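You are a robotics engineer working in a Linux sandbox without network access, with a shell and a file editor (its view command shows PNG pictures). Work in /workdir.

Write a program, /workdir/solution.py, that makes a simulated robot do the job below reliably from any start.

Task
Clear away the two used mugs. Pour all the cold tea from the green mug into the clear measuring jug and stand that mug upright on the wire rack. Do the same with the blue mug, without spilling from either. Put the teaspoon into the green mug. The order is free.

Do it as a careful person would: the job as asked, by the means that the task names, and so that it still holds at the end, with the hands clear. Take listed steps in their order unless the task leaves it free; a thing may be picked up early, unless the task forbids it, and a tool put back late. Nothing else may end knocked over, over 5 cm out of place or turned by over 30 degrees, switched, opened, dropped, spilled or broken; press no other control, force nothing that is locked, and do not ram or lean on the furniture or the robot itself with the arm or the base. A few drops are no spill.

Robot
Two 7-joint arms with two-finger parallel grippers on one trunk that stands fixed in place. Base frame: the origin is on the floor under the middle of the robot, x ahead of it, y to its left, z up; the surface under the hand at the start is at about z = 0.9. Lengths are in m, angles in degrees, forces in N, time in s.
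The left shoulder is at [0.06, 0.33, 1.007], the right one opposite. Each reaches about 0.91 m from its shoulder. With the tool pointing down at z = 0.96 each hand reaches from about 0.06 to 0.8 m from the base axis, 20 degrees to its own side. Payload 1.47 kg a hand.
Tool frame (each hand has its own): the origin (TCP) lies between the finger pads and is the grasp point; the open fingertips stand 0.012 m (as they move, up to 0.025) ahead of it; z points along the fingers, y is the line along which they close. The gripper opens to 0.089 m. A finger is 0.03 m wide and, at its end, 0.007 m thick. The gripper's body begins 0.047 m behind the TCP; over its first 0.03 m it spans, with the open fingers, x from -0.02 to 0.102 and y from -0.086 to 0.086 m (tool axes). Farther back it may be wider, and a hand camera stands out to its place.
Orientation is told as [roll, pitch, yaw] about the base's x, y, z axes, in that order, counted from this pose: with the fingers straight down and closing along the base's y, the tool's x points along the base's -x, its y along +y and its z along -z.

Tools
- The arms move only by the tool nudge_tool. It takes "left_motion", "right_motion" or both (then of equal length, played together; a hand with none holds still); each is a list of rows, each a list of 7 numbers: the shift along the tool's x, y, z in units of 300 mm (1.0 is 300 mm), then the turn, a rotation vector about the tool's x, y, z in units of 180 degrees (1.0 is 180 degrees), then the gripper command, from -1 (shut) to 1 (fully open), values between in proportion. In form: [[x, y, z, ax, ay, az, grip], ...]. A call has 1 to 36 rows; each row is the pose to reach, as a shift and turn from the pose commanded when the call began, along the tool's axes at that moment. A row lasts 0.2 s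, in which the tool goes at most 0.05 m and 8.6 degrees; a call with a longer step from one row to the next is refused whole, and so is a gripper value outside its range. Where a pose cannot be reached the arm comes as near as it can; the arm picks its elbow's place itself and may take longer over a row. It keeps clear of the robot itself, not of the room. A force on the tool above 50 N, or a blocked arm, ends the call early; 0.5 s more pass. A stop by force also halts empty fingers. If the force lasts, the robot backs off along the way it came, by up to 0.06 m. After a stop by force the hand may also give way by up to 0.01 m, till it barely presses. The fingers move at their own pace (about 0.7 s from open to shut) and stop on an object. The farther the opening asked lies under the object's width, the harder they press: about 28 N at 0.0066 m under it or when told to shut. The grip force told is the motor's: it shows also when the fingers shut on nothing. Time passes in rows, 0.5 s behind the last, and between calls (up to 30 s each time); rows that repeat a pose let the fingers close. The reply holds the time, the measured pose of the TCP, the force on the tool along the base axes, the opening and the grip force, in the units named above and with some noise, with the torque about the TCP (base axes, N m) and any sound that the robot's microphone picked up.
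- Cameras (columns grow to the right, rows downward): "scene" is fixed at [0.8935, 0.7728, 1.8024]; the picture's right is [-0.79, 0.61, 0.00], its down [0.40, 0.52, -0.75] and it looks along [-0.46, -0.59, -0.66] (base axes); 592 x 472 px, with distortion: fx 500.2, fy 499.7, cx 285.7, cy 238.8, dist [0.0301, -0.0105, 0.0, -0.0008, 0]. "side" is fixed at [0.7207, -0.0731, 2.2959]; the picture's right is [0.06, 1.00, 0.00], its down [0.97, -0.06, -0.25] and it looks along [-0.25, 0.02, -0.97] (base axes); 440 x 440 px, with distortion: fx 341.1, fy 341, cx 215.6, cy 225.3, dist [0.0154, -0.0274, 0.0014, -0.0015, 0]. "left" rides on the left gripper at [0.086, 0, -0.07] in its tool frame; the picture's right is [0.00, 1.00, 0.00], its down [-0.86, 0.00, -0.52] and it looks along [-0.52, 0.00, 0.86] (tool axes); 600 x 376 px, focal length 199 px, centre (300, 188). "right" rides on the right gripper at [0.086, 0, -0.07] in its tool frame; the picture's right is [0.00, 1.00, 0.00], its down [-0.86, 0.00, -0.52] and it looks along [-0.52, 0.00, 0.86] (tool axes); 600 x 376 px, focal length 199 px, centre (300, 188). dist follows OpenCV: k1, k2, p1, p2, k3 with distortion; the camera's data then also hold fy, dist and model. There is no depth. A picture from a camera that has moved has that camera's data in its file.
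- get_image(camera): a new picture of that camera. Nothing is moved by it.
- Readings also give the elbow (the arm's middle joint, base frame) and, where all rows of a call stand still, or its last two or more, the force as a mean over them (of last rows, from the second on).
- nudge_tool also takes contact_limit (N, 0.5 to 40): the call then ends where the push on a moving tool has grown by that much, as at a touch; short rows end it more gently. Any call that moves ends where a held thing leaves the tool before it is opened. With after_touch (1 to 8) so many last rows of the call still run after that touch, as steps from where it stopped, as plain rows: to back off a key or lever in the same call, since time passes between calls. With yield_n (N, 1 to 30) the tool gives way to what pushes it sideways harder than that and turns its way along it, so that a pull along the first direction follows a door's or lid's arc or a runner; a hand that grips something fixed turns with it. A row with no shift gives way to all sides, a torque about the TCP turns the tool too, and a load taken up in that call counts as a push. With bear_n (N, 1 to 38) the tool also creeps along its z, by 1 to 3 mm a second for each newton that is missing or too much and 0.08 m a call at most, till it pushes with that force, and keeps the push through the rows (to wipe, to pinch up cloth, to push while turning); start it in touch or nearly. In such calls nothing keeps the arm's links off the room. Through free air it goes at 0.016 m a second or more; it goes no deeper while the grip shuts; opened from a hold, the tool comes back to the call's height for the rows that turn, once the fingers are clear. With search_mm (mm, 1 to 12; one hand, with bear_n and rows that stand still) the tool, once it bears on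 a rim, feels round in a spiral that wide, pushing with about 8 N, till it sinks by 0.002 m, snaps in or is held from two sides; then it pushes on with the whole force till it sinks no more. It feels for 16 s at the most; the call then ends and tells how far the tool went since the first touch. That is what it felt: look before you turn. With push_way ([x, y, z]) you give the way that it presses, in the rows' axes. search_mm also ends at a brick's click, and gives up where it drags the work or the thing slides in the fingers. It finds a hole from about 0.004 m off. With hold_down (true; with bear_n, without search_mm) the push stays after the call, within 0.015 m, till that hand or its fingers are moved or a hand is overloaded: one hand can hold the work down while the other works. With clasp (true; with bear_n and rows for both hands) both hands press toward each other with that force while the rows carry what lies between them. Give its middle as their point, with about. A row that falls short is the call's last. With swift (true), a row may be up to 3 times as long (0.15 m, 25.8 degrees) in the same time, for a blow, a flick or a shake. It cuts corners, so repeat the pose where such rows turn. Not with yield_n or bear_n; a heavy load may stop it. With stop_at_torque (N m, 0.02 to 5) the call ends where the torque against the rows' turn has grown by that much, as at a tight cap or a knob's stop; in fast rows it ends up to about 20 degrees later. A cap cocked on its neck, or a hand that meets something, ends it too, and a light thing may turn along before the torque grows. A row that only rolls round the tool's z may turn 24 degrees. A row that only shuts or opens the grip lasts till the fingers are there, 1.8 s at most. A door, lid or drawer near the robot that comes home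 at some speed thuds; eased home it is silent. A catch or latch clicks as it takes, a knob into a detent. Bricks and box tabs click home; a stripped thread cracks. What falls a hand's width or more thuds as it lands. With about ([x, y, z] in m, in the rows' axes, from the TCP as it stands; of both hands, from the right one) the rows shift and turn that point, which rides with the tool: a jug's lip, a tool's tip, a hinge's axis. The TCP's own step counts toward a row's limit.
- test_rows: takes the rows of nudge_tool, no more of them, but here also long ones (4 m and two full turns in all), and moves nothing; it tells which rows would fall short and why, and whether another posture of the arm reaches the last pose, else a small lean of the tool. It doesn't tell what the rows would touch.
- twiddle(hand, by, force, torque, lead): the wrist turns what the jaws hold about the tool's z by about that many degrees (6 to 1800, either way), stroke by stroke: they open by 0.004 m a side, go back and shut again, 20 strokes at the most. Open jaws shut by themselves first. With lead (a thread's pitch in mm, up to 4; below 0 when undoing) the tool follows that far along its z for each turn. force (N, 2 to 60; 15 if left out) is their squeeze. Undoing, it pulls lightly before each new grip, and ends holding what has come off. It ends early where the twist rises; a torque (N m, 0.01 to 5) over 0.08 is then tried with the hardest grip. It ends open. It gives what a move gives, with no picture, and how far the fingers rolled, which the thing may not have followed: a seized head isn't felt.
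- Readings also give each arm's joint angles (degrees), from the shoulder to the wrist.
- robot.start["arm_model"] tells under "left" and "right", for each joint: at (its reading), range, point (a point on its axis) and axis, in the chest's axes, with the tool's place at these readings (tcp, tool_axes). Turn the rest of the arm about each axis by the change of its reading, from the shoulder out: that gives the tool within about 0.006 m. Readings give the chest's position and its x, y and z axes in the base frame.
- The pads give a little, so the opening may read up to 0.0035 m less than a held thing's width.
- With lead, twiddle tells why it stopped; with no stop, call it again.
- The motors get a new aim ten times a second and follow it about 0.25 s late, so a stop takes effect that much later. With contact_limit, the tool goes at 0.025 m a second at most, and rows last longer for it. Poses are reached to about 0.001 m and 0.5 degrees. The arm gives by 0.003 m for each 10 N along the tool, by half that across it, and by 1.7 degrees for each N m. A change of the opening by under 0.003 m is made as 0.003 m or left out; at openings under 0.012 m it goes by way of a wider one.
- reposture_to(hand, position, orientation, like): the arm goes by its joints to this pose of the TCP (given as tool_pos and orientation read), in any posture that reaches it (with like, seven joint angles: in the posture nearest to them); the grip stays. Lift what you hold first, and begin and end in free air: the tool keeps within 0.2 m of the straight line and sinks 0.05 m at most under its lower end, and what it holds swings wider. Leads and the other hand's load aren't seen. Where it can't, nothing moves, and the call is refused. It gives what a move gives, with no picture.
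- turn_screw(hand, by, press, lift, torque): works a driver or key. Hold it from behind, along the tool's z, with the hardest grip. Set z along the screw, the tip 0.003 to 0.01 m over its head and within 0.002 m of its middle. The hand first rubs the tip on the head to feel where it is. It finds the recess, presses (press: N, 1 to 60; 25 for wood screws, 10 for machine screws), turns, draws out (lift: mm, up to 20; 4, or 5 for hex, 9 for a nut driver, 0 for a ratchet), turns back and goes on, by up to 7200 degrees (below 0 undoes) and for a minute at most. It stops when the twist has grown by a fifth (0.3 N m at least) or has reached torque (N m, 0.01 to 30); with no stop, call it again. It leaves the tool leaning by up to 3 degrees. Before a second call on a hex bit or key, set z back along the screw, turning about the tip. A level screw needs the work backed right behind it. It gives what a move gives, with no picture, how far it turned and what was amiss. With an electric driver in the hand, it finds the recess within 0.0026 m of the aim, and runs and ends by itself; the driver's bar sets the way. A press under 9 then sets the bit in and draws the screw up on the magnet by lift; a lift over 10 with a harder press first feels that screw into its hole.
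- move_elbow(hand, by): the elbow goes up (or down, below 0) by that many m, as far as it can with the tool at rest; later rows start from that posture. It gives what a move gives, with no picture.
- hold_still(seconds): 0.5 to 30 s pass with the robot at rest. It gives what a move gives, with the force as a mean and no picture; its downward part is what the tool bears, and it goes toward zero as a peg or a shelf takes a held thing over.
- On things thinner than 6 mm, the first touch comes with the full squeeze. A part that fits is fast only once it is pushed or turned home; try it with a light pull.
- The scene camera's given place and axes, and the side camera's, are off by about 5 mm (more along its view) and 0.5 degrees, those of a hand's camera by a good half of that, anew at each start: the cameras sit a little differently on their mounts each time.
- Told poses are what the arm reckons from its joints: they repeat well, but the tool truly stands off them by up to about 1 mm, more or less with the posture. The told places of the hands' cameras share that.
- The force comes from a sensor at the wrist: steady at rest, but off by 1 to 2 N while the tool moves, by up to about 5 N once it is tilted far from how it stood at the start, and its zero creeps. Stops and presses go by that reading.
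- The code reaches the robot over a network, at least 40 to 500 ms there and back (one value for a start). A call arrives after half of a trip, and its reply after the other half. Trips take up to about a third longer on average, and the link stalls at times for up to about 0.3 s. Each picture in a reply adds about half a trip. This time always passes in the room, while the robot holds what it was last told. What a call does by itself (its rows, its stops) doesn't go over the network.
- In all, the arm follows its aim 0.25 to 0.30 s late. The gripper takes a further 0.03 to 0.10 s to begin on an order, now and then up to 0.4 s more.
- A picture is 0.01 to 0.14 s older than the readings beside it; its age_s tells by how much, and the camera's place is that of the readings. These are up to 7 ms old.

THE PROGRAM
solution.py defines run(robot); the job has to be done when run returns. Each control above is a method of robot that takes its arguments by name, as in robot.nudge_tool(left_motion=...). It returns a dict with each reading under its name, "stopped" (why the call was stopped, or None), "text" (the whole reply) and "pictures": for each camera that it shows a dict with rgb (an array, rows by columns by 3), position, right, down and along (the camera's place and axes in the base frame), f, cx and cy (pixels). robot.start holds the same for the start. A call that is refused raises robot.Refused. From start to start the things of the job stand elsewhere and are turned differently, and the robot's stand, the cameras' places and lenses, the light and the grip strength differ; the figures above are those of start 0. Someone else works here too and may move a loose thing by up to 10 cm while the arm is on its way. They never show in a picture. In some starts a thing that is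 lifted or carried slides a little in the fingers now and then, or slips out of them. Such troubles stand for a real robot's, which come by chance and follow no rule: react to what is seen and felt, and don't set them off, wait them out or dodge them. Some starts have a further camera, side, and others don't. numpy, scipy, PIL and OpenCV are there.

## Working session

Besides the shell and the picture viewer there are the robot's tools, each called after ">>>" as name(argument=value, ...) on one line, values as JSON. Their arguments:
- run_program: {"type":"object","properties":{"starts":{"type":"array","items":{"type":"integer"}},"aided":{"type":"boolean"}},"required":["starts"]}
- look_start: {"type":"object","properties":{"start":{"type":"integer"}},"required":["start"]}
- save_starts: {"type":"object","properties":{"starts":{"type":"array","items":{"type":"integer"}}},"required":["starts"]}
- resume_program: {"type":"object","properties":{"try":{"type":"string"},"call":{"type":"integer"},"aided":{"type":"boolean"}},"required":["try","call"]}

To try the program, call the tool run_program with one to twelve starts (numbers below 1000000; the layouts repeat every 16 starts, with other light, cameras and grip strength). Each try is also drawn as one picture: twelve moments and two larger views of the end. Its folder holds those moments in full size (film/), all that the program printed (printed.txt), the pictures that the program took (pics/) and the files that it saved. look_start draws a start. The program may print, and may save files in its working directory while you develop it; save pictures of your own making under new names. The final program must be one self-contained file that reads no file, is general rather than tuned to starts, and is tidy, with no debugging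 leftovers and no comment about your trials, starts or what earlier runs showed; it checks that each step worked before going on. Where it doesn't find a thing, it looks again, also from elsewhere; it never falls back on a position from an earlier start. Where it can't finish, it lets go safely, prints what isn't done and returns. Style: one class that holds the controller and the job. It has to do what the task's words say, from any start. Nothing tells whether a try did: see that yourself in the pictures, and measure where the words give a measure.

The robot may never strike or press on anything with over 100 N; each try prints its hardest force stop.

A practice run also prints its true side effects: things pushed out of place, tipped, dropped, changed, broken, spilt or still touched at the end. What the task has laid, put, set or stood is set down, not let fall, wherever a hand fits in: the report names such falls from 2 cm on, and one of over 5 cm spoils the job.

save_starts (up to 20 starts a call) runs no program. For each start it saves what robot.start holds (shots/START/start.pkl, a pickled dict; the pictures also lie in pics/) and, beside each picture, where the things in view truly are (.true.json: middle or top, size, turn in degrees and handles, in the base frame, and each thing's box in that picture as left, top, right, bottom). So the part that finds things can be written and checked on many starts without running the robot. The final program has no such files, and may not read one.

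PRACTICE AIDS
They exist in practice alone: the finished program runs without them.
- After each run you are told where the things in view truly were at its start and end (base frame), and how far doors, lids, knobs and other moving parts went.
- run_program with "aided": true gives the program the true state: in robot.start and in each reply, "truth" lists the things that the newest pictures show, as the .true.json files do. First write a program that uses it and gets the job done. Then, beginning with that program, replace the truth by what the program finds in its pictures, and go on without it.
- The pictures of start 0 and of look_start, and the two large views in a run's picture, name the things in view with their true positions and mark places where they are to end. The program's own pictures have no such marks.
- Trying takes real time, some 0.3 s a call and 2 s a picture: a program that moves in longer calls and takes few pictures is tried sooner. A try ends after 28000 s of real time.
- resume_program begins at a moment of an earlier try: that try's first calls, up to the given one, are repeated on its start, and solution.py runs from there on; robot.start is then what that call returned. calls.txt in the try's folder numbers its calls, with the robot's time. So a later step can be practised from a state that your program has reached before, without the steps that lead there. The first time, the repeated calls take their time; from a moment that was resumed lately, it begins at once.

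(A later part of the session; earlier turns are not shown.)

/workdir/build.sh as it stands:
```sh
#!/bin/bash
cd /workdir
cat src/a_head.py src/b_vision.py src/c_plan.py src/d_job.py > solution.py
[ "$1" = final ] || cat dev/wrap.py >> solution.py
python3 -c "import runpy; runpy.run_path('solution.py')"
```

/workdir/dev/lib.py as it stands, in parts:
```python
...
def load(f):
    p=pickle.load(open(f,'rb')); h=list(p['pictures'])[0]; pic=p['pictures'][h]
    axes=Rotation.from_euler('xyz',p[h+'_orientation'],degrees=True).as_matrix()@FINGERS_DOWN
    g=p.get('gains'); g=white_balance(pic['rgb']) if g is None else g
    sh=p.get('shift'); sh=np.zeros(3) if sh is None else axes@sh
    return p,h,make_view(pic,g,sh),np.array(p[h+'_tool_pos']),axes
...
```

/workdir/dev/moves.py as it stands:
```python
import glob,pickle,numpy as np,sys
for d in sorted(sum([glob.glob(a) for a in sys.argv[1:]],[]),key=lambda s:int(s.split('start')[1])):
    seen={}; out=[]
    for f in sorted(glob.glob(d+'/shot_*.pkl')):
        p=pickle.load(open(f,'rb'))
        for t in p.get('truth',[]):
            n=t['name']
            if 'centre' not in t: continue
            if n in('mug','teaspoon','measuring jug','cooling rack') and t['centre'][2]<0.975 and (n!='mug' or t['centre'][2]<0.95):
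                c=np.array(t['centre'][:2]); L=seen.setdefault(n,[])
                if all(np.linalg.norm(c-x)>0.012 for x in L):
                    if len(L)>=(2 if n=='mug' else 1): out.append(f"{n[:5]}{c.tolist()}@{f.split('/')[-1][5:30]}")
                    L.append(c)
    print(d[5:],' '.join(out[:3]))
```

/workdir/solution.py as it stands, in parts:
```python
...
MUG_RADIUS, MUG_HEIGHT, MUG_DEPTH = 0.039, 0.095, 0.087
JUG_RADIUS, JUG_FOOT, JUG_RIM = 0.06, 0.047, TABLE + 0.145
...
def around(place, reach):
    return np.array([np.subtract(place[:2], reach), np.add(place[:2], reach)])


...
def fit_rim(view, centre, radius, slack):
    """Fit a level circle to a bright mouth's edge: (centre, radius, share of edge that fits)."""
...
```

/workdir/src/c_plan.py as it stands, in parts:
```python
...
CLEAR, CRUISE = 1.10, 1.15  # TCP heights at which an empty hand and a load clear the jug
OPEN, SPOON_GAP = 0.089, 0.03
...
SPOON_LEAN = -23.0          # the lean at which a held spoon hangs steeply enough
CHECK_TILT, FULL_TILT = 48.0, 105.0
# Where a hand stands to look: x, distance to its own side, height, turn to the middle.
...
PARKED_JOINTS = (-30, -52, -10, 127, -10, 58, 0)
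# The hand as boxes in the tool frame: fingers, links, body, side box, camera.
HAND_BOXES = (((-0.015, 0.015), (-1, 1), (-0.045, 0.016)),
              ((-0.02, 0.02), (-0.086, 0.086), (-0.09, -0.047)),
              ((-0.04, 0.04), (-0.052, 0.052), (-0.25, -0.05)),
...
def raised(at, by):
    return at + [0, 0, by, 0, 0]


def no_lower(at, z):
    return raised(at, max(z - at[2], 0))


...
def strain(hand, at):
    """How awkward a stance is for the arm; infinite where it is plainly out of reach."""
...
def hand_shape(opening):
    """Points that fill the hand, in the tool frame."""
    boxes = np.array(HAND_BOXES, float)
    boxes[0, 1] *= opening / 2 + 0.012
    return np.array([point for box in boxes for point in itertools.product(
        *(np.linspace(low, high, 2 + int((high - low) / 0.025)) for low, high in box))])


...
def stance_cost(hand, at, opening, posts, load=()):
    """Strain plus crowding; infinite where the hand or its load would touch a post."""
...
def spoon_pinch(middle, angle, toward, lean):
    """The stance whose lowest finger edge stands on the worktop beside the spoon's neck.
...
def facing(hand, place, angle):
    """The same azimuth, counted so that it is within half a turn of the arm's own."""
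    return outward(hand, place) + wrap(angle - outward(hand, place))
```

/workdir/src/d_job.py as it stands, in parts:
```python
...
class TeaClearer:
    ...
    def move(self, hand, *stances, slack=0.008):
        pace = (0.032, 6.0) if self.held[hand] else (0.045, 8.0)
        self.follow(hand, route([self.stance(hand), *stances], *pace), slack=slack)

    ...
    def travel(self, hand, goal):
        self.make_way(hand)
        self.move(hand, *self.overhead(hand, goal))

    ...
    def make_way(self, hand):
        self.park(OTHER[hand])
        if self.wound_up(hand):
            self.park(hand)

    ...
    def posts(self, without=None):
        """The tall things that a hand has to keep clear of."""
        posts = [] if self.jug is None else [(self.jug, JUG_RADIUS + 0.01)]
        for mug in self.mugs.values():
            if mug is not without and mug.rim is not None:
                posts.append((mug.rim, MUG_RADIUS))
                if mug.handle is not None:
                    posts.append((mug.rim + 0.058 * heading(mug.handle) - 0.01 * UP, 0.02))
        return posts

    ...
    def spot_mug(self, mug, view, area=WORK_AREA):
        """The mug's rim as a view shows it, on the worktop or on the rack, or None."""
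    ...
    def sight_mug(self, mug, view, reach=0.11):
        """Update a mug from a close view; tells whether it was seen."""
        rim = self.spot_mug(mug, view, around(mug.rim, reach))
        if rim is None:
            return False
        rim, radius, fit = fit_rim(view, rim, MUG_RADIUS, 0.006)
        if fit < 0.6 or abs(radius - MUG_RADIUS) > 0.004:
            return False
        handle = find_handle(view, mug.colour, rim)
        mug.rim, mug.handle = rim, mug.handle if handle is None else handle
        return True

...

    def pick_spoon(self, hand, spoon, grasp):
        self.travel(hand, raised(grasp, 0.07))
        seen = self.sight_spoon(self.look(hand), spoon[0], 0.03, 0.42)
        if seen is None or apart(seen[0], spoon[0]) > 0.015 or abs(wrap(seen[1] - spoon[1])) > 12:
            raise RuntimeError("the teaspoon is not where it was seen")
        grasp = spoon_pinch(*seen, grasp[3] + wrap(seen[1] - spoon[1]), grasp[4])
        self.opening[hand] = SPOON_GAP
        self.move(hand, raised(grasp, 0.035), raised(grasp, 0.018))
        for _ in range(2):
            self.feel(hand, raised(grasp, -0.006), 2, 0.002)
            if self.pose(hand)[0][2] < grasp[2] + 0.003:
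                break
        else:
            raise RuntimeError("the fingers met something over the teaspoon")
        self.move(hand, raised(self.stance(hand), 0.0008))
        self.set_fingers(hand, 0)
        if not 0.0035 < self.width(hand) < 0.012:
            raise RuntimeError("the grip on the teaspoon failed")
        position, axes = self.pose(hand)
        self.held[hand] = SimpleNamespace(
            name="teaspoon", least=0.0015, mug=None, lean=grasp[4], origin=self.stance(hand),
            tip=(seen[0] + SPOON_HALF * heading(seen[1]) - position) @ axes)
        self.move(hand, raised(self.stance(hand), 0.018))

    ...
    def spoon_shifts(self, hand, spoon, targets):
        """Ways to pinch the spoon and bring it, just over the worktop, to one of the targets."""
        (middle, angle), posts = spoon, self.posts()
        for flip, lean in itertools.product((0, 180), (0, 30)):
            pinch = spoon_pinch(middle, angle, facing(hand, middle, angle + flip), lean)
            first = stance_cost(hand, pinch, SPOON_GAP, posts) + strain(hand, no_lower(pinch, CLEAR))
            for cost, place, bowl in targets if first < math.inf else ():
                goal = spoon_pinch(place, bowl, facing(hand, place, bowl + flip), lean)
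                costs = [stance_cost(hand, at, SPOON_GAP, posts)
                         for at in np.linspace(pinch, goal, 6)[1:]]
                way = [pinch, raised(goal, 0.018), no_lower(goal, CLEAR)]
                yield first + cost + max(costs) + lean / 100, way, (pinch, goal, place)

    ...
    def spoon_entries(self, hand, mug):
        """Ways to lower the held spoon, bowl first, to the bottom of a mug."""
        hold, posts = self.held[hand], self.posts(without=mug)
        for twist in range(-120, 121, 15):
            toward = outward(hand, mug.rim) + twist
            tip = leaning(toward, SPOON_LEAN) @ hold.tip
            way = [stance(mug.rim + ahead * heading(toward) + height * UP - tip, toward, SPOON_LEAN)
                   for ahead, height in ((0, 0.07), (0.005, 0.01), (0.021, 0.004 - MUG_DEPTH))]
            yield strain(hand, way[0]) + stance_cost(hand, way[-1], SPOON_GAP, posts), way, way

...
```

```bash
cd /workdir && python3 - <<'E'
import glob,pickle
from PIL import Image, ImageDraw
fs=sorted(glob.glob('runs/01[12]_start*/shot_*put_spoon_in*.pkl'))
seen=set(); out=[]
for f in fs:
    r=f.split('/')[1]
    if r in seen: continue
    seen.add(r); out.append(f)
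out=out[:15]+['runs/012_start1/'+[x.split('/')[-1] for x in glob.glob('runs/012_start1/shot_030*')][0]]
W=400;H=W*376//600;cols=4
im=Image.new('RGB',(W*cols,H*4))
for j,f in enumerate(out):
    p=Image.fromarray(list(pickle.load(open(f,'rb'))['pictures'].values())[0]['rgb']); p.thumbnail((W,H)); ImageDraw.Draw(p).text((3,3),f.split('/')[1],fill=(255,255,0)); im.paste(p,((j%cols)*W,(j//cols)*H))
im.save('dev/t.png')
E
grep -A4 "shot.*put_spoon_in" runs/01[12]_start*/log.txt | grep -v "^--" | cut -c1-150 | grep "find_mug\|fit_rim" | head -70
```

```text
runs/011_start0/log.txt-       find_mug [0.5466, [0.5355, -0.4985, 0.995]]
runs/011_start0/log.txt-       find_mug [0.7624, [0.5535, -0.4825, 1.013]]
runs/011_start0/log.txt-       fit_rim [[0.5509, -0.4838, 1.013], 0.0385, 1.0]
runs/011_start10/log.txt-       find_mug [0.5117, [0.5043, -0.5449, 0.995]]
runs/011_start10/log.txt-       find_mug [0.6636, [0.5163, -0.5389, 1.013]]
runs/011_start10/log.txt-       fit_rim [[0.5196, -0.5383, 1.013], 0.0383, 1.0]
runs/011_start3/log.txt-       find_mug [0.5429, [0.454, -0.2456, 0.995]]
runs/011_start3/log.txt-       find_mug [0.6657, [0.496, -0.2596, 1.013]]
runs/011_start3/log.txt-       fit_rim [[0.4942, -0.2581, 1.013], 0.039, 0.9583]
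runs/011_start7/log.txt-       find_mug [0.3556, [0.5294, -0.3683, 0.995]]
runs/011_start7/log.txt-       find_mug [0.5188, [0.5254, -0.3123, 1.013]]
runs/011_start7/log.txt-       fit_rim [[0.5217, -0.3128, 1.013], 0.0383, 1.0]
runs/012_start11/log.txt-       find_mug [0.4891, [0.5557, -0.4922, 0.995]]
runs/012_start11/log.txt-       find_mug [0.7292, [0.5697, -0.4782, 1.013]]
runs/012_start11/log.txt-       fit_rim [[0.567, -0.4774, 1.013], 0.039, 1.0]
runs/012_start12/log.txt-       find_mug [0.4785, [0.4768, -0.334, 0.995]]
runs/012_start12/log.txt-       find_mug [0.6007, [0.4868, -0.324, 1.013]]
runs/012_start12/log.txt-       fit_rim [[0.4893, -0.3218, 1.013], 0.0387, 0.9861]
runs/012_start13/log.txt-       find_mug [0.5154, [0.4392, -0.3197, 0.995]]
runs/012_start13/log.txt-       find_mug [0.6296, [0.4552, -0.3177, 1.013]]
runs/012_start13/log.txt-       fit_rim [[0.4588, -0.3135, 1.013], 0.0385, 1.0]
runs/012_start14/log.txt-       find_mug [0.4356, [0.4223, -0.4003, 0.995]]
runs/012_start14/log.txt-       find_mug [0.5282, [0.4643, -0.4043, 1.013]]
runs/012_start14/log.txt-       fit_rim [[0.4614, -0.4031, 1.013], 0.0385, 0.9861]
runs/012_start15/log.txt-       find_mug [0.4941, [0.45, -0.4438, 0.995]]
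runs/012_start15/log.txt-       find_mug [0.4742, [0.46, -0.4398, 1.013]]
runs/012_start15/log.txt-       fit_rim [[0.4528, -0.4438, 1.013], 0.0435, 0.5]
runs/012_start15/log.txt-       find_mug [0.4729, [0.452, -0.444, 0.995]]
runs/012_start15/log.txt-       find_mug [0.4609, [0.462, -0.44, 1.013]]
runs/012_start15/log.txt-       fit_rim [[0.4545, -0.4395, 1.013], 0.0438, 0.3889]
runs/012_start15/log.txt-       find_mug [0.4716, [0.4482, -0.4442, 0.995]]
runs/012_start15/log.txt-       find_mug [0.4378, [0.4622, -0.4422, 1.013]]
runs/012_start15/log.txt-       fit_rim [[0.4612, -0.4477, 1.013], 0.0358, 0.4444]
runs/012_start15/log.txt-       find_mug [0.4758, [0.45, -0.4463, 0.995]]
runs/012_start15/log.txt-       find_mug [0.4989, [0.464, -0.4443, 1.013]]
runs/012_start15/log.txt-       fit_rim [[0.4642, -0.4508, 1.013], 0.0337, 0.3333]
runs/012_start15/log.txt-       find_mug [0.4636, [0.452, -0.4443, 0.995]]
runs/012_start15/log.txt-       find_mug [0.4703, [0.462, -0.4403, 1.013]]
runs/012_start15/log.txt-       fit_rim [[0.4627, -0.441, 1.013], 0.0353, 0.5556]
runs/012_start15/log.txt-       find_mug [0.4555, [0.448, -0.4462, 0.995]]
runs/012_start15/log.txt-       find_mug [0.4827, [0.462, -0.4442, 1.013]]
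runs/012_start15/log.txt-       fit_rim [[0.461, -0.4493, 1.013], 0.036, 0.3333]
runs/012_start15/log.txt-       find_mug [0.4703, [0.4502, -0.444, 0.995]]
runs/012_start15/log.txt-       find_mug [0.4638, [0.4602, -0.44, 1.013]]
runs/012_start15/log.txt-       fit_rim [[0.4537, -0.4398, 1.013], 0.0435, 0.4306]
runs/012_start15/log.txt-       find_mug [0.466, [0.4482, -0.4452, 0.995]]
runs/012_start15/log.txt-       find_mug [0.4573, [0.4622, -0.4432, 1.013]]
runs/012_start15/log.txt-       fit_rim [[0.4615, -0.4483, 1.013], 0.0352, 0.4583]
runs/012_start2/log.txt-       find_mug [0.5031, [0.4505, -0.2693, 0.995]]
runs/012_start2/log.txt-       find_mug [0.6296, [0.4645, -0.2653, 1.013]]
runs/012_start2/log.txt-       fit_rim [[0.4647, -0.2615, 1.013], 0.0388, 0.9861]
runs/012_start4/log.txt-       find_mug [0.5333, [0.4107, -0.3466, 0.995]]
runs/012_start4/log.txt-       find_mug [0.6543, [0.4307, -0.3426, 1.013]]
runs/012_start4/log.txt-       fit_rim [[0.4305, -0.3411, 1.013], 0.0387, 1.0]
runs/012_start5/log.txt-       find_mug [0.5361, [0.5155, -0.4442, 0.995]]
runs/012_start5/log.txt-       find_mug [0.6454, [0.5355, -0.4402, 1.013]]
runs/012_start5/log.txt-       fit_rim [[0.5325, -0.4392, 1.013], 0.0383, 1.0]
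runs/012_start6/log.txt-       find_mug [0.5409, [0.4741, -0.5249, 0.995]]
runs/012_start6/log.txt-       find_mug [0.7527, [0.4941, -0.5309, 1.013]]
runs/012_start6/log.txt-       fit_rim [[0.4926, -0.5281, 1.013], 0.0385, 0.9722]
runs/012_start8/log.txt-       find_mug [0.5386, [0.4454, -0.3403, 0.995]]
runs/012_start8/log.txt-       find_mug [0.7367, [0.4674, -0.3423, 1.013]]
runs/012_start8/log.txt-       fit_rim [[0.464, -0.3445, 1.013], 0.0383, 1.0]
runs/012_start9/log.txt-       find_mug [0.5, [0.4042, -0.378, 0.995]]
runs/012_start9/log.txt-       find_mug [0.5782, [0.4282, -0.376, 1.013]]
runs/012_start9/log.txt-       fit_rim [[0.4249, -0.3778, 1.013], 0.0387, 1.0]
```

View /workdir/dev/t.png

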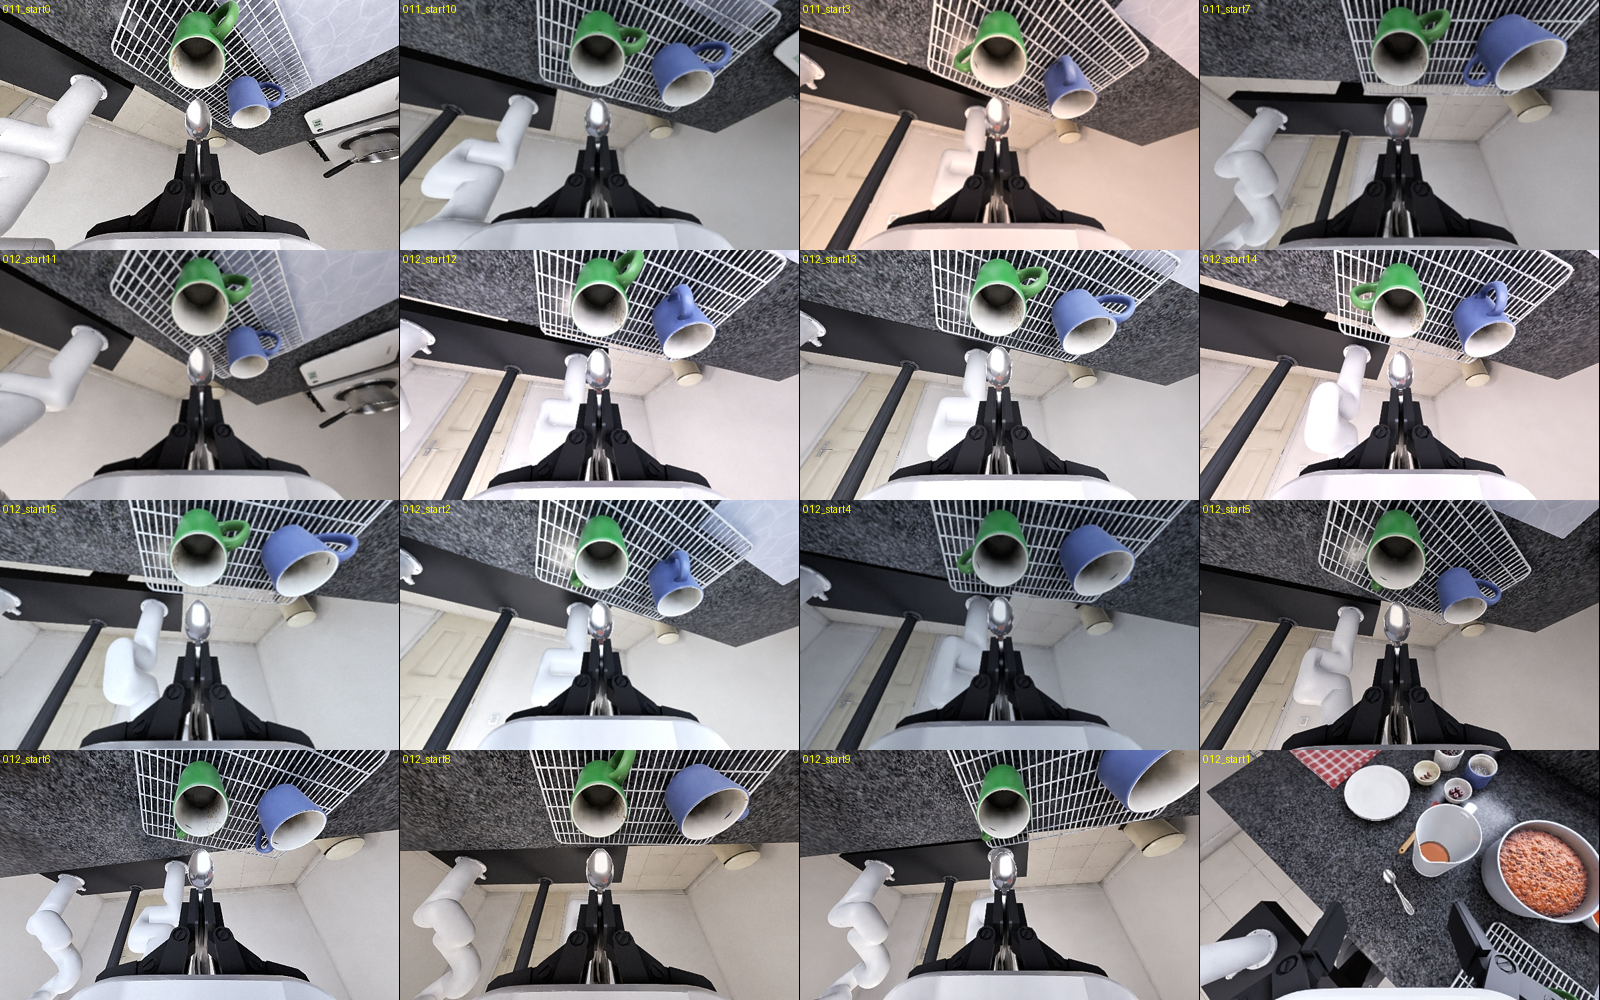

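```bash
cd /workdir && for s in 4 9 14; do echo == $s; grep -B9 -A8 "PRINT Trying" runs/012_start$s/log.txt | cut -c1-220 | grep -v "fit_rim\|find_handle\|find_mug"; done; python3 dev/moves.py 'runs/01[12]_start*' | head -60
```

```text
== 4
       find_spoon [0.7851, [0.3912, 0.123, 0.906], 96.0]
       find_spoon [0.8056, [0.3912, 0.122, 0.906], 94.0]
106 213.9 right pick_spoon<stow_spoon [0.3913, 0.1173, 0.9456] q [-11, 8, 59, 127, 59, 29, -96] F [-3.1, -0.6, -0.5] w 0.0297  
107 217.1 right feel<pick_spoon<stow_spoon [0.3924, 0.1182, 0.9284] q [-10, 12, 59, 128, 59, 26, -98] F [-3.0, -0.5, 0.0] w 0.0297 stopped in row 12 (right hand): TOUCH 
108 218.4 right pick_spoon<stow_spoon [0.3914, 0.1187, 0.9295] q [-10, 12, 59, 128, 59, 26, -98] F [-2.9, -0.6, -0.6] w 0.0297  
109 219.8 right set_fingers<pick_spoon<stow_spoon [0.3915, 0.1186, 0.9294] q [-10, 12, 59, 128, 59, 26, -98] F [-2.8, -0.6, -0.5] w 0.0053  
110 221.3 right pick_spoon<stow_spoon [0.3918, 0.118, 0.9478] q [-10, 8, 59, 127, 59, 29, -96] F [-2.7, -0.8, -0.9] w 0.0053  
111   test every row is in reach
112 224.3 right travel<put_spoon_in<stow_spoon [0.3974, 0.0279, 1.1507] q [-19, -26, 45, 112, 46, 70, -63] F [-2.0, 0.1, -0.1] w 0.0 stopped in row 11 (right hand): the held thing left the tool ['heard: thud']
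PRINT Trying again: the teaspoon slipped out of the right hand
113 225.5 right set_fingers<let_go<recover [0.3971, 0.0278, 1.1507] q [-19, -26, 45, 112, 46, 70, -63] F [-1.6, -0.6, -0.3] w 0.0139  
114 226.8 right let_go<recover [0.3971, 0.0278, 1.1506] q [-19, -26, 45, 112, 46, 70, -63] F [-1.5, -0.5, -0.2] w 0.0139  
115 230.3 right travel<hover_over<locate_mug [0.4301, -0.3413, 1.1493] q [-42, -61, 25, 146, 45, 53, -34] F [0.4, -0.2, 2.2] w 0.0888  
116   shot 34 right hover_over<locate_mug<stow_spoon 
== 9
102   test every row is in reach
103 215.6 right travel<pick_spoon<stow_spoon [0.4121, 0.203, 0.9992] q [37, 12, 22, 114, -58, 22, 69] F [0.0, -0.6, -1.1] w 0.0888  
104   shot 33 right pick_spoon<stow_spoon 
       find_spoon [0.8123, [0.417, 0.206, 0.906], 36.0]
       find_spoon [0.8219, [0.415, 0.205, 0.906], 36.0]
105 219.9 right pick_spoon<stow_spoon [0.4115, 0.2033, 0.946] q [40, 16, 17, 114, -74, 19, 84] F [0.4, -0.8, -0.8] w 0.0303  
106 223.0 right feel<pick_spoon<stow_spoon [0.412, 0.2026, 0.9284] q [41, 18, 16, 114, -77, 19, 87] F [0.1, -0.8, -0.4] w 0.0303 stopped in row 12 (right hand): TOUCH 
107 224.4 right pick_spoon<stow_spoon [0.4121, 0.2028, 0.9295] q [41, 18, 16, 114, -77, 18, 87] F [0.0, -1.1, -1.0] w 0.0303  
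108 225.8 right set_fingers<pick_spoon<stow_spoon [0.412, 0.2028, 0.9294] q [41, 18, 16, 114, -77, 18, 87] F [0.0, -1.0, -1.0] w 0.0  
PRINT Trying again: the grip on the teaspoon failed
109 227.1 right set_fingers<let_go<recover [0.412, 0.2028, 0.9294] q [41, 18, 16, 114, -77, 18, 87] F [0.0, -1.0, -1.0] w 0.0141  
110 229.1 right let_go<recover [0.4116, 0.2032, 1.1001] q [35, 5, 26, 107, -38, 31, 50] F [0.0, -0.9, -0.9] w 0.0141  
111 232.9 right travel<hover_over<locate_mug [0.4267, -0.378, 1.1514] q [17, -57, -16, 147, -29, 45, 21] F [0.5, -0.4, -1.1] w 0.0888  
112   shot 34 right hover_over<locate_mug<stow_spoon 
== 14
106 195.7 right travel<pick_spoon<stow_spoon [0.4762, 0.1712, 0.9984] q [11, 20, 37, 105, 40, 32, -77] F [-0.4, -0.7, 0.3] w 0.0888  
107   shot 31 right pick_spoon<stow_spoon 
       find_spoon [0.7945, [0.4753, 0.176, 0.906], 90.0]
       find_spoon [0.8026, [0.4753, 0.177, 0.906], 90.0]
108 198.8 right pick_spoon<stow_spoon [0.4753, 0.173, 0.9463] q [11, 24, 38, 108, 41, 26, -81] F [-0.3, -0.5, 0.7] w 0.0296  
109 202.0 right feel<pick_spoon<stow_spoon [0.4743, 0.1731, 0.9279] q [9, 27, 41, 109, 40, 23, -82] F [0.0, -0.5, 1.4] w 0.0296 stopped in row 13 (right hand): TOUCH 
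110 203.3 right pick_spoon<stow_spoon [0.4756, 0.1731, 0.929] q [10, 27, 40, 109, 40, 23, -82] F [-0.3, -0.4, 0.8] w 0.0296  
111 204.5 right set_fingers<pick_spoon<stow_spoon [0.4745, 0.1731, 0.9288] q [9, 27, 41, 109, 40, 23, -82] F [-0.3, 0.0, 0.9] w 0.0056  
112 205.8 right pick_spoon<stow_spoon [0.4747, 0.1727, 0.9468] q [9, 25, 40, 108, 39, 25, -80] F [-0.4, -0.6, 0.7] w 0.0  
PRINT Trying again: the teaspoon slipped out of the right hand
113 206.8 right set_fingers<let_go<recover [0.4748, 0.1728, 0.9469] q [9, 25, 40, 108, 39, 25, -80] F [-0.4, -0.7, 0.6] w 0.0141  
114 208.7 right let_go<recover [0.4748, 0.172, 1.0998] q [9, 14, 38, 96, 33, 44, -65] F [-0.1, -0.6, 0.6] w 0.0141  
115 212.3 right travel<hover_over<locate_mug [0.4599, -0.404, 1.1499] q [-38, -49, 20, 143, 31, 42, -23] F [0.8, -0.1, 0.0] w 0.0888  
116   shot 32 right hover_over<locate_mug<stow_spoon 
011_start0 mug[0.412, -0.004]@027_right_hover_over-loca teasp[0.454, 0.177]@038_right_peer-locate_spo
012_start1 
012_start2 teasp[0.382, 0.121]@032_right_peer-locate_spo
011_start3 teasp[0.442, 0.232]@032_right_peer-locate_spo
012_start4 teasp[0.392, 0.12]@032_right_peer-locate_spo teasp[0.371, 0.103]@034_right_hover_over-loca
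012_start5 mug[0.533, -0.135]@028_right_hover_over-loca mug[0.492, -0.213]@029_right_approach_mug-pi teasp[0.477, 0.23]@042_right_peer-locate_spo
012_start6 mug[0.412, -0.066]@027_right_hover_over-loca teasp[0.396, 0.096]@038_right_peer-locate_spo
011_start7 teasp[0.477, 0.069]@032_right_hover_over-loca teasp[0.498, -0.009]@036_right_hover_over-loca
012_start8 
012_start9 teasp[0.415, 0.204]@032_right_peer-locate_spo teasp[0.399, 0.127]@034_right_hover_over-loca
011_start10 mug[0.464, 0.083]@027_right_hover_over-loca
012_start11 
012_start12 
012_start13 
012_start14 teasp[0.476, 0.176]@030_right_peer-locate_spo
012_start15 mug[0.432, 0.027]@027_right_hover_over-loca teasp[0.439, 0.149]@038_right_peer-locate_spo teasp[0.476, 0.191]@040_right_hover_over-loca
```

```bash
cd /workdir && cp -r src src_v2 && python3 - <<'E'
import re
def sub(f,a,b):
    s=open(f).read(); assert s.count(a)==1,(a,s.count(a)); open(f,'w').write(s.replace(a,b))
P='src/c_plan.py'; J='src/d_job.py'
sub(P,"""HAND_BOXES = (((-0.015, 0.015), (-1, 1), (-0.045, 0.016)),
              ((-0.02, 0.02), (-0.086, 0.086), (-0.09, -0.047)),""","""HAND_BOXES = (((-0.015, 0.015), (-0.012, 0.012), (-0.045, 0.016)),
              ((-0.02, 0.02), (-0.052, 0.052), (-0.09, -0.047)),""")
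sub(P,"# The hand as boxes in the tool frame: fingers, links, body, side box, camera.","# The shut hand as boxes in the tool frame: fingers, links, body, side box, camera.")
sub(P,"""    boxes[0, 1] *= opening / 2 + 0.012
""","""    boxes[:2, 1] += opening * np.array([[-0.5, 0.5], [-0.38, 0.38]])
""")
sub(J,"[(self.jug, JUG_RADIUS + 0.01)]","[(self.jug, JUG_RADIUS + 0.006)]")
sub(J,'''        """Update a mug from a close view; tells whether it was seen."""
        rim = self.spot_mug(mug, view, around(mug.rim, reach))
        if rim is None:
            return False
        rim, radius, fit = fit_rim(view, rim, MUG_RADIUS, 0.006)
        if fit < 0.6 or abs(radius - MUG_RADIUS) > 0.004:
            return False
''','''        """Update a mug from a close view, where it was or nearby; tells whether it was seen."""
        rim, radius, fit = fit_rim(view, mug.rim, MUG_RADIUS, 0.006)
        if fit < 0.85 or abs(radius - MUG_RADIUS) > 0.0015:
            rim = self.spot_mug(mug, view, around(mug.rim, reach))
            if rim is None:
                return False
            rim, radius, fit = fit_rim(view, rim, MUG_RADIUS, 0.006)
            if fit < 0.6 or abs(radius - MUG_RADIUS) > 0.004:
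                return False
''')
sub(J,'''    def pick_spoon(self, hand, spoon, grasp):
        self.travel(hand, raised(grasp, 0.07))
''','''    def pick_spoon(self, hand, spoon, grasp):
        self.make_way(hand)
        self.opening[hand] = SPOON_GAP
        self.travel(hand, raised(grasp, 0.07))
''')
sub(J,'''        self.opening[hand] = SPOON_GAP
        self.move(hand, raised(grasp, 0.035), raised(grasp, 0.018))
''','''        self.move(hand, raised(grasp, 0.035), raised(grasp, 0.018))
''')
sub(J,'''        """Ways to pinch the spoon and bring it, just over the worktop, to one of the targets."""
        (middle, angle), posts = spoon, self.posts()
        for flip, lean in itertools.product((0, 180), (0, 30)):
            pinch = spoon_pinch(middle, angle, facing(hand, middle, angle + flip), lean)
            first = stance_cost(hand, pinch, SPOON_GAP, posts) + strain(hand, no_lower(pinch, CLEAR))
            for cost, place, bowl in targets if first < math.inf else ():
''','''        """Ways to pinch the spoon and bring it, just over the worktop, to one of the targets.

        Where room is short the fingers may come in askew: the spoon swings round as they shut.
        """
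        (middle, angle), posts = spoon, self.posts()
        for flip, (lean, skew) in itertools.product((0, 180), SPOON_PINCHES):
            pinch = spoon_pinch(middle, angle, facing(hand, middle, angle + flip + skew), lean)
            first = stance_cost(hand, pinch, SPOON_GAP, posts) + lean / 100 + abs(skew) / 30
            first += strain(hand, no_lower(pinch, CLEAR))
            for cost, place, bowl in targets if first < math.inf else ():
''')
sub(J,"yield first + cost + max(costs) + lean / 100, way, (pinch, goal, place)","yield first + cost + max(costs), way, (pinch, goal, place)")
sub(P,"CHECK_TILT, FULL_TILT","SPOON_PINCHES = ((0, 0), (30, 0), (45, 30), (45, -30))  # lean, skew to the spoon\nCHECK_TILT, FULL_TILT")
sub(J,"(0.005, 0.01), (0.021, 0.004 - MUG_DEPTH)","(0.003, 0.01), (0.013, 0.004 - MUG_DEPTH)")
E
./build.sh && python3 - <<'E'
# temporary build that forces the askew pinch, to try it
s=open('/workdir/solution.py').read().replace("SPOON_PINCHES = ((0, 0), (30, 0), (45, 30), (45, -30))","SPOON_PINCHES = ((45, 30), (45, -30))")
open('/workdir/solution.py','w').write(s)
E
```

```text
(no output)
```

>>> run_program(starts=[1,15,3,14], aided=true)

```text
start 1: the program ran to its end; ended at 197 s after 104 calls; force stops 0; side effects: none; picture: runs/013_start1/film.png
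truly, at the start (base frame, m): mug middle [0.465, 0.337, 0.947], turned -19.0 degrees; measuring jug middle [0.665, 0.07, 0.972], turned 0.0 degrees; rack top [0.5, -0.35, 0.918], turned -90.0 degrees; mug middle [0.396, -0.066, 0.947], turned 168.0 degrees; teaspoon middle [0.521, 0.078, 0.906], turned 73.0 degrees
truly, at the end (base frame, m): mug middle [0.525, -0.27, 0.965], turned -39.0 degrees; measuring jug middle [0.665, 0.07, 0.972], turned 0.0 degrees; rack top [0.5, -0.35, 0.918], turned -90.0 degrees; mug middle [0.512, -0.408, 0.965], turned 135.0 degrees; teaspoon middle [0.492, -0.262, 0.986], turned 9.0 degrees
truly, parts that move: right cupboard drawer slides from 0 (shut) to 475 (open) mm: 0 at the start, 0 to 0 on the way, 0 at the end; top drawer slides from 0 (shut) to 475 (open) mm: 0 at the start, 0 to 0 on the way, 0 at the end; second drawer slides from 0 (shut) to 475 (open) mm: 0 at the start, 0 to 0 on the way, 0 at the end
Done.

start 15: the program ran to its end; ended at 269 s after 141 calls; force stops 0; side effects: none; picture: runs/013_start15/film.png
truly, at the start (base frame, m): mug middle [0.417, 0.409, 0.947], turned -155.0 degrees; measuring jug middle [0.665, 0.02, 0.972], turned 0.0 degrees; rack top [0.452, -0.583, 0.918], turned -90.0 degrees; mug middle [0.441, -0.104, 0.947], turned 59.0 degrees; teaspoon middle [0.415, 0.131, 0.906], turned -163.0 degrees
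truly, at the end (base frame, m): mug middle [0.472, -0.51, 0.965], turned -58.0 degrees; measuring jug middle [0.665, 0.02, 0.972], turned 0.0 degrees; rack top [0.452, -0.583, 0.918], turned -90.0 degrees; mug middle [0.473, -0.671, 0.965], turned -55.0 degrees; teaspoon middle [0.447, -0.488, 0.985], turned -22.0 degrees; cooling rack middle [0.452, -0.583, 0.909], turned -90.0 degrees
truly, parts that move: right cupboard drawer slides from 0 (shut) to 475 (open) mm: 0 at the start, 0 to 0 on the way, 0 at the end; kitchen scale tare button slides from 0 (shut) to 2 (open) mm: -0 at the start, -0 to -0 on the way, -0 at the end; top drawer slides from 0 (shut) to 475 (open) mm: 0 at the start, 0 to 0 on the way, 0 at the end
Done.

start 3: the program ran to its end; ended at 877 s after 411 calls; force stops 0; side effects: mug tipped; spilled 57 ml or g; mug was dropped, not set down; something was spilt; picture: runs/013_start3/film.png
truly, at the start (base frame, m): mug middle [0.402, 0.42, 0.947], turned -94.0 degrees; measuring jug middle [0.665, 0.07, 0.972], turned 0.0 degrees; rack top [0.479, -0.345, 0.918], turned 86.0 degrees; mug middle [0.444, -0.01, 0.947], turned 82.0 degrees; teaspoon middle [0.373, 0.171, 0.906], turned -95.0 degrees
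truly, at the end (base frame, m): mug middle [0.489, -0.243, 0.965], turned 127.0 degrees; measuring jug middle [0.665, 0.07, 0.972], turned 0.0 degrees; rack top [0.479, -0.345, 0.918], turned 86.0 degrees; mug middle [0.558, -0.042, 0.931], turned 58.0 degrees; teaspoon middle [0.481, -0.26, 0.986], turned 8.0 degrees
truly, parts that move: top drawer slides from 0 (shut) to 475 (open) mm: 0 at the start, 0 to 0 on the way, 0 at the end; second drawer slides from 0 (shut) to 475 (open) mm: 0 at the start, 0 to 0 on the way, 0 at the end
Trying again: the blue mug slipped out of the right hand
Trying again: the blue mug was not found standing
Trying again: the blue mug was not found standing
Trying again: the blue mug was not found standing
Trying again: the blue mug was not found standing
Trying again: the blue mug was not found standing
Trying again: the blue mug was not found standing
Trying again: the blue mug was not found standing
Trying again: the blue mug was not found standing
Not done: the blue mug is not emptied

start 14: the program ran to its end; ended at 230 s after 119 calls; force stops 0; side effects: none; picture: runs/013_start14/film.png
truly, at the start (base frame, m): mug middle [0.448, 0.179, 0.947], turned 162.0 degrees; measuring jug middle [0.665, 0.02, 0.972], turned 0.0 degrees; rack top [0.451, -0.49, 0.918], turned -88.0 degrees; mug middle [0.476, -0.117, 0.947], turned 101.0 degrees; teaspoon middle [0.427, 0.04, 0.906], turned -139.0 degrees
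truly, at the end (base frame, m): mug middle [0.457, -0.387, 0.965], turned 100.0 degrees; measuring jug middle [0.665, 0.02, 0.972], turned 0.0 degrees; rack top [0.451, -0.49, 0.918], turned -88.0 degrees; mug middle [0.484, -0.556, 0.965], turned 26.0 degrees; teaspoon middle [0.437, -0.4, 0.989], turned -12.0 degrees; cooling rack middle [0.451, -0.49, 0.909], turned -88.0 degrees
truly, parts that move: right cupboard drawer slides from 0 (shut) to 475 (open) mm: 0 at the start, 0 to 0 on the way, 0 at the end; top drawer slides from 0 (shut) to 475 (open) mm: 0 at the start, 0 to 0 on the way, 0 at the end; left middle cupboard door turns from 0 (shut) to 108 (open) degrees: 0 at the start, 0 to 0 on the way, 0 at the end
Trying again: the teaspoon slipped out of the left hand
Done.
```

```bash
cd /workdir; grep -B32 -A8 -m1 "PRINT Trying" runs/013_start3/log.txt | cut -c1-220 | grep -v "fit_rim\|find_handle\|find_mug"; echo; echo ==== 011; sed -n '/set_fingers<pick_mug/,$p' runs/011_start3/log.txt | head -36 | cut -c1-220; echo == 14;  grep -B6 -A2 -m1 "PRINT Trying" runs/013_start14/log.txt | cut -c1-220
```

```text
       find_jug [0.5844, [0.65, 0.076, 1.045]]
4 13.2 left park<make_way<travel [0.2793, 0.6195, 1.2599] q [-26, -52, -16, 127, -18, 58, 8] F [0.1, 0.1, -0.1] w 0.0888  
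5 15.7 right travel<peer<locate_jug [0.4866, -0.0368, 1.1814] q [-6, -27, 34, 123, 30, 37, -21] F [0.1, 0.1, -0.2] w 0.0888  
6   shot 3 right peer<locate_jug<survey 
       find_jug [0.8125, [0.648, 0.07, 1.045]]
7 17.4 right travel<hover_over<locate_mug [0.4417, -0.0203, 1.1498] q [0, -33, 33, 132, 35, 34, -25] F [0.1, -0.1, 0.0] w 0.0888  
8   shot 4 right hover_over<locate_mug<clear_mug 
9 19.7 right travel<hover_over<calibrate [0.4413, -0.0248, 1.1495] q [-26, -48, 55, 125, 24, 44, 18] F [0.0, 0.1, -0.1] w 0.0888  
10   shot 5 right hover_over<calibrate<clear_mug 
11 22.8 right travel<hover_over<calibrate [0.4429, -0.0265, 1.1504] q [16, -22, 9, 123, 45, 54, -68] F [0.1, -0.1, -0.4] w 0.0888  
12   shot 6 right hover_over<calibrate<clear_mug 
13   test every row is in reach
14 24.8 right travel<approach_mug<pick_mug [0.4403, -0.028, 1.0405] q [18, -20, 12, 139, 57, 36, -78] F [0.1, -0.3, -0.1] w 0.0888  
15   shot 7 right approach_mug<pick_mug<clear_mug 
16 26.3 right pick_mug<clear_mug [0.4401, -0.0288, 1.0212] q [19, -19, 12, 140, 59, 34, -80] F [0.1, -0.1, 0.0] w 0.0888  
17 29.4 right feel<pick_mug<clear_mug [0.4409, -0.0281, 0.9758] q [21, -14, 12, 142, 69, 29, -91] F [0.2, -0.2, -0.2] w 0.0888  
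18   shot 8 right pick_mug<clear_mug 
       fit_seat [[0.4405, -0.0278, 0.9938], 0.4847]
19 31.3 right set_fingers<pick_mug<clear_mug [0.4407, -0.028, 0.9761] q [22, -14, 12, 142, 69, 29, -91] F [-0.3, -0.4, -0.1] w 0.0792  
20 32.6 right pick_mug<clear_mug [0.4411, -0.0284, 1.0057] q [20, -17, 12, 141, 63, 32, -84] F [0.0, -0.2, -4.0] w 0.0792  
21   shot 9 right pick_mug<clear_mug [('mug', [0.444, -0.011, 0.977], 82.0, 0)]
       fit_seat [[0.4411, -0.0279, 1.0253], 0.283]
22 34.9 right travel<peer<pour [0.449, -0.0292, 1.1568] q [13, -25, 14, 126, 42, 46, -55] F [0.2, -0.2, -0.1] w 0.0 stopped in row 8 (right hand): the held thing left the tool ['heard: thud']
PRINT Trying again: the blue mug slipped out of the right hand
23 36.0 right set_fingers<let_go<recover [0.4488, -0.0286, 1.1566] q [13, -25, 14, 126, 42, 46, -55] F [0.2, -0.1, -0.3] w 0.0141  
24 37.2 right let_go<recover [0.4488, -0.0286, 1.1565] q [13, -25, 14, 126, 42, 46, -55] F [0.2, -0.1, -0.3] w 0.0141  
25 38.9 right travel<hover_over<locate_mug [0.4409, -0.0291, 1.1497] q [3, -33, 30, 133, 33, 34, -24] F [-0.1, 0.0, -0.2] w 0.0888  
26   shot 10 right hover_over<locate_mug<clear_mug 

==== 011
19 32.2 right set_fingers<pick_mug<clear_mug [0.4411, -0.0283, 0.9766] q [22, -14, 11, 142, 69, 29, -91] F [-1.3, 0.2, 0.0] w 0.0792  
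20 33.6 right pick_mug<clear_mug [0.4408, -0.0277, 1.0056] q [20, -17, 12, 141, 61, 32, -83] F [0.1, -0.1, -3.8] w 0.0792  
21   shot 9 right pick_mug<clear_mug [('mug', [0.444, -0.01, 0.977], 82.0, 1)]
       fit_seat [[0.4412, -0.0272, 1.0243], 1.6238]
22 37.1 right travel<peer<pour [0.4843, -0.041, 1.1801] q [-3, -28, 31, 125, 29, 35, -21] F [0.0, 0.0, -3.7] w 0.0792  
23   shot 10 right peer<pour<clear_mug [('mug', [0.498, -0.027, 1.152], 48.0, 1)]
       fit_seat [[0.4846, -0.0411, 1.1984], -0.2762]
       find_jug [0.5788, [0.6497, 0.0687, 1.045]]
       fit_rim [[0.6493, 0.0697, 1.045], 0.0613, 0.875]
24   test every row is in reach
25 40.0 right travel<tip_over_jug<pour [0.605, 0.0955, 1.15] q [-4, 17, 49, 92, -30, 32, 23] F [-0.1, -0.1, -3.6] w 0.0792  
26 43.6 right tip<tip_over_jug<pour [0.6412, 0.121, 1.14] q [11, 25, 36, 81, -30, 35, 91] F [-0.3, 0.0, -3.5] w 0.0792  
27   shot 11 right tip_over_jug<pour<clear_mug [('mug', [0.657, 0.142, 1.117], 0.0, 48)]
       find_jug [0.7076, [0.6453, 0.0697, 1.045]]
       fit_rim [[0.6483, 0.069, 1.045], 0.0603, 0.6389]
28 51.7 right tip<tip_over_jug<pour [0.6561, 0.087, 1.1256] q [48, 20, -18, 106, -17, -17, 155] F [-0.1, -0.2, -3.2] w 0.0792  
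29 58.4 right tip<tip_over_jug<pour [0.6043, 0.0944, 1.1506] q [3, 14, 40, 93, -23, 31, 19] F [0.0, -0.2, -3.0] w 0.0792  
30   shot 12 right pour<clear_mug [('mug', [0.619, 0.109, 1.123], 48.0, 4)]
       fit_seat [[0.6041, 0.0943, 1.1685], -2.5474]
       holds_tea False
31 63.2 right travel<peer<stand_on_rack [0.3591, -0.3388, 1.2491] q [-6, -61, 2, 133, 4, 64, -3] F [0.1, 0.1, -2.9] w 0.0792  
32   shot 13 right peer<stand_on_rack<clear_mug [('mug', [0.379, -0.335, 1.221], 12.0, 1)]
       fit_seat [[0.3593, -0.339, 1.2666], -1.464]
       find_rack [0.5023, [0.478, -0.346, 0.918], 84.0]
33   test every row is in reach
34 67.4 right travel<set_mug_down<stand_on_rack [0.48, -0.4163, 1.0355] q [24, -37, -43, 144, 14, 37, -62] F [-0.3, 0.0, -2.9] w 0.0792  
35   shot 14 right set_mug_down<stand_on_rack<clear_mug [('mug', [0.493, -0.403, 1.006], 47.0, 0)]
       fit_seat [[0.4811, -0.4162, 1.0538], 0.937]
36 68.9 right set_mug_down<stand_on_rack<clear_mug [0.4804, -0.4174, 1.0105] q [26, -36, -46, 147, 15, 33, -65] F [0.2, 0.0, -2.9] w 0.0792  
37 71.3 right feel<set_mug_down<stand_on_rack [0.4799, -0.4165, 0.9944] q [27, -36, -48, 149, 17, 30, -67] F [0.1, -0.2, -2.9] w 0.0792 stopped in row 9 (right hand): TOUCH 
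38 72.4 right set_fingers<let_go<set_mug_down [0.4801, -0.4165, 0.9945] q [28, -36, -48, 149, 17, 30, -67] F [0.0, -0.1, 0.0] w 0.0888  
39 74.1 right let_go<set_mug_down<stand_on_rack [0.4796, -0.4164, 1.1002] q [21, -39, -38, 137, 13, 46, -57] F [-0.1, 0.0, 0.0] w 0.0888  
40 76.3 right travel<hover_over<locate_mug [0.4808, -0.4167, 1.1496] q [-12, -40, 0, 142, 1, 33, -1] F [0.0, 0.0, 0.3] w 0.0888  
41   shot 15 right hover_over<locate_mug<clear_mug 
       find_mug [0.5004, [0.4726, -0.4167, 0.995]]
       find_mug [0.7761, [0.4826, -0.4167, 1.013]]
== 14
85 161.7 left pick_spoon<turn_spoon<stow_spoon [0.4219, 0.0393, 0.9473] q [-31, -58, 82, 144, 39, 27, 33] F [0.1, 0.0, 0.4] w 0.0296  
86 164.9 left feel<pick_spoon<turn_spoon [0.4222, 0.0385, 0.9285] q [-32, -56, 86, 145, 40, 23, 34] F [0.1, 0.0, 0.5] w 0.0296 stopped in row 13 (left hand): TOUCH 
87 166.2 left pick_spoon<turn_spoon<stow_spoon [0.422, 0.0384, 0.9295] q [-32, -57, 85, 145, 40, 24, 34] F [0.1, 0.1, 0.2] w 0.0296  
88 167.5 left set_fingers<pick_spoon<turn_spoon [0.4221, 0.0382, 0.9303] q [-32, -57, 85, 145, 40, 24, 34] F [0.9, -0.3, 2.2] w 0.0067  
89 168.7 left pick_spoon<turn_spoon<stow_spoon [0.4217, 0.0382, 0.9471] q [-31, -57, 82, 144, 39, 26, 34] F [-0.2, -0.1, 0.0] w 0.0067  
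90 173.7 left turn_spoon<stow_spoon [0.4756, 0.1585, 0.9467] q [93, -40, -81, 136, 7, 42, -86] F [0.0, -0.3, 0.0] w 0.0 stopped in row 19 (left hand): the held thing left the tool 
PRINT Trying again: the teaspoon slipped out of the left hand
91 174.9 left set_fingers<let_go<recover [0.4756, 0.1584, 0.9468] q [93, -40, -81, 136, 7, 42, -86] F [0.1, -0.2, 0.0] w 0.0141  
92 176.8 left let_go<recover [0.4746, 0.1583, 1.0998] q [83, -39, -63, 121, 9, 62, -74] F [-0.2, -0.3, 0.0] w 0.0141  
```

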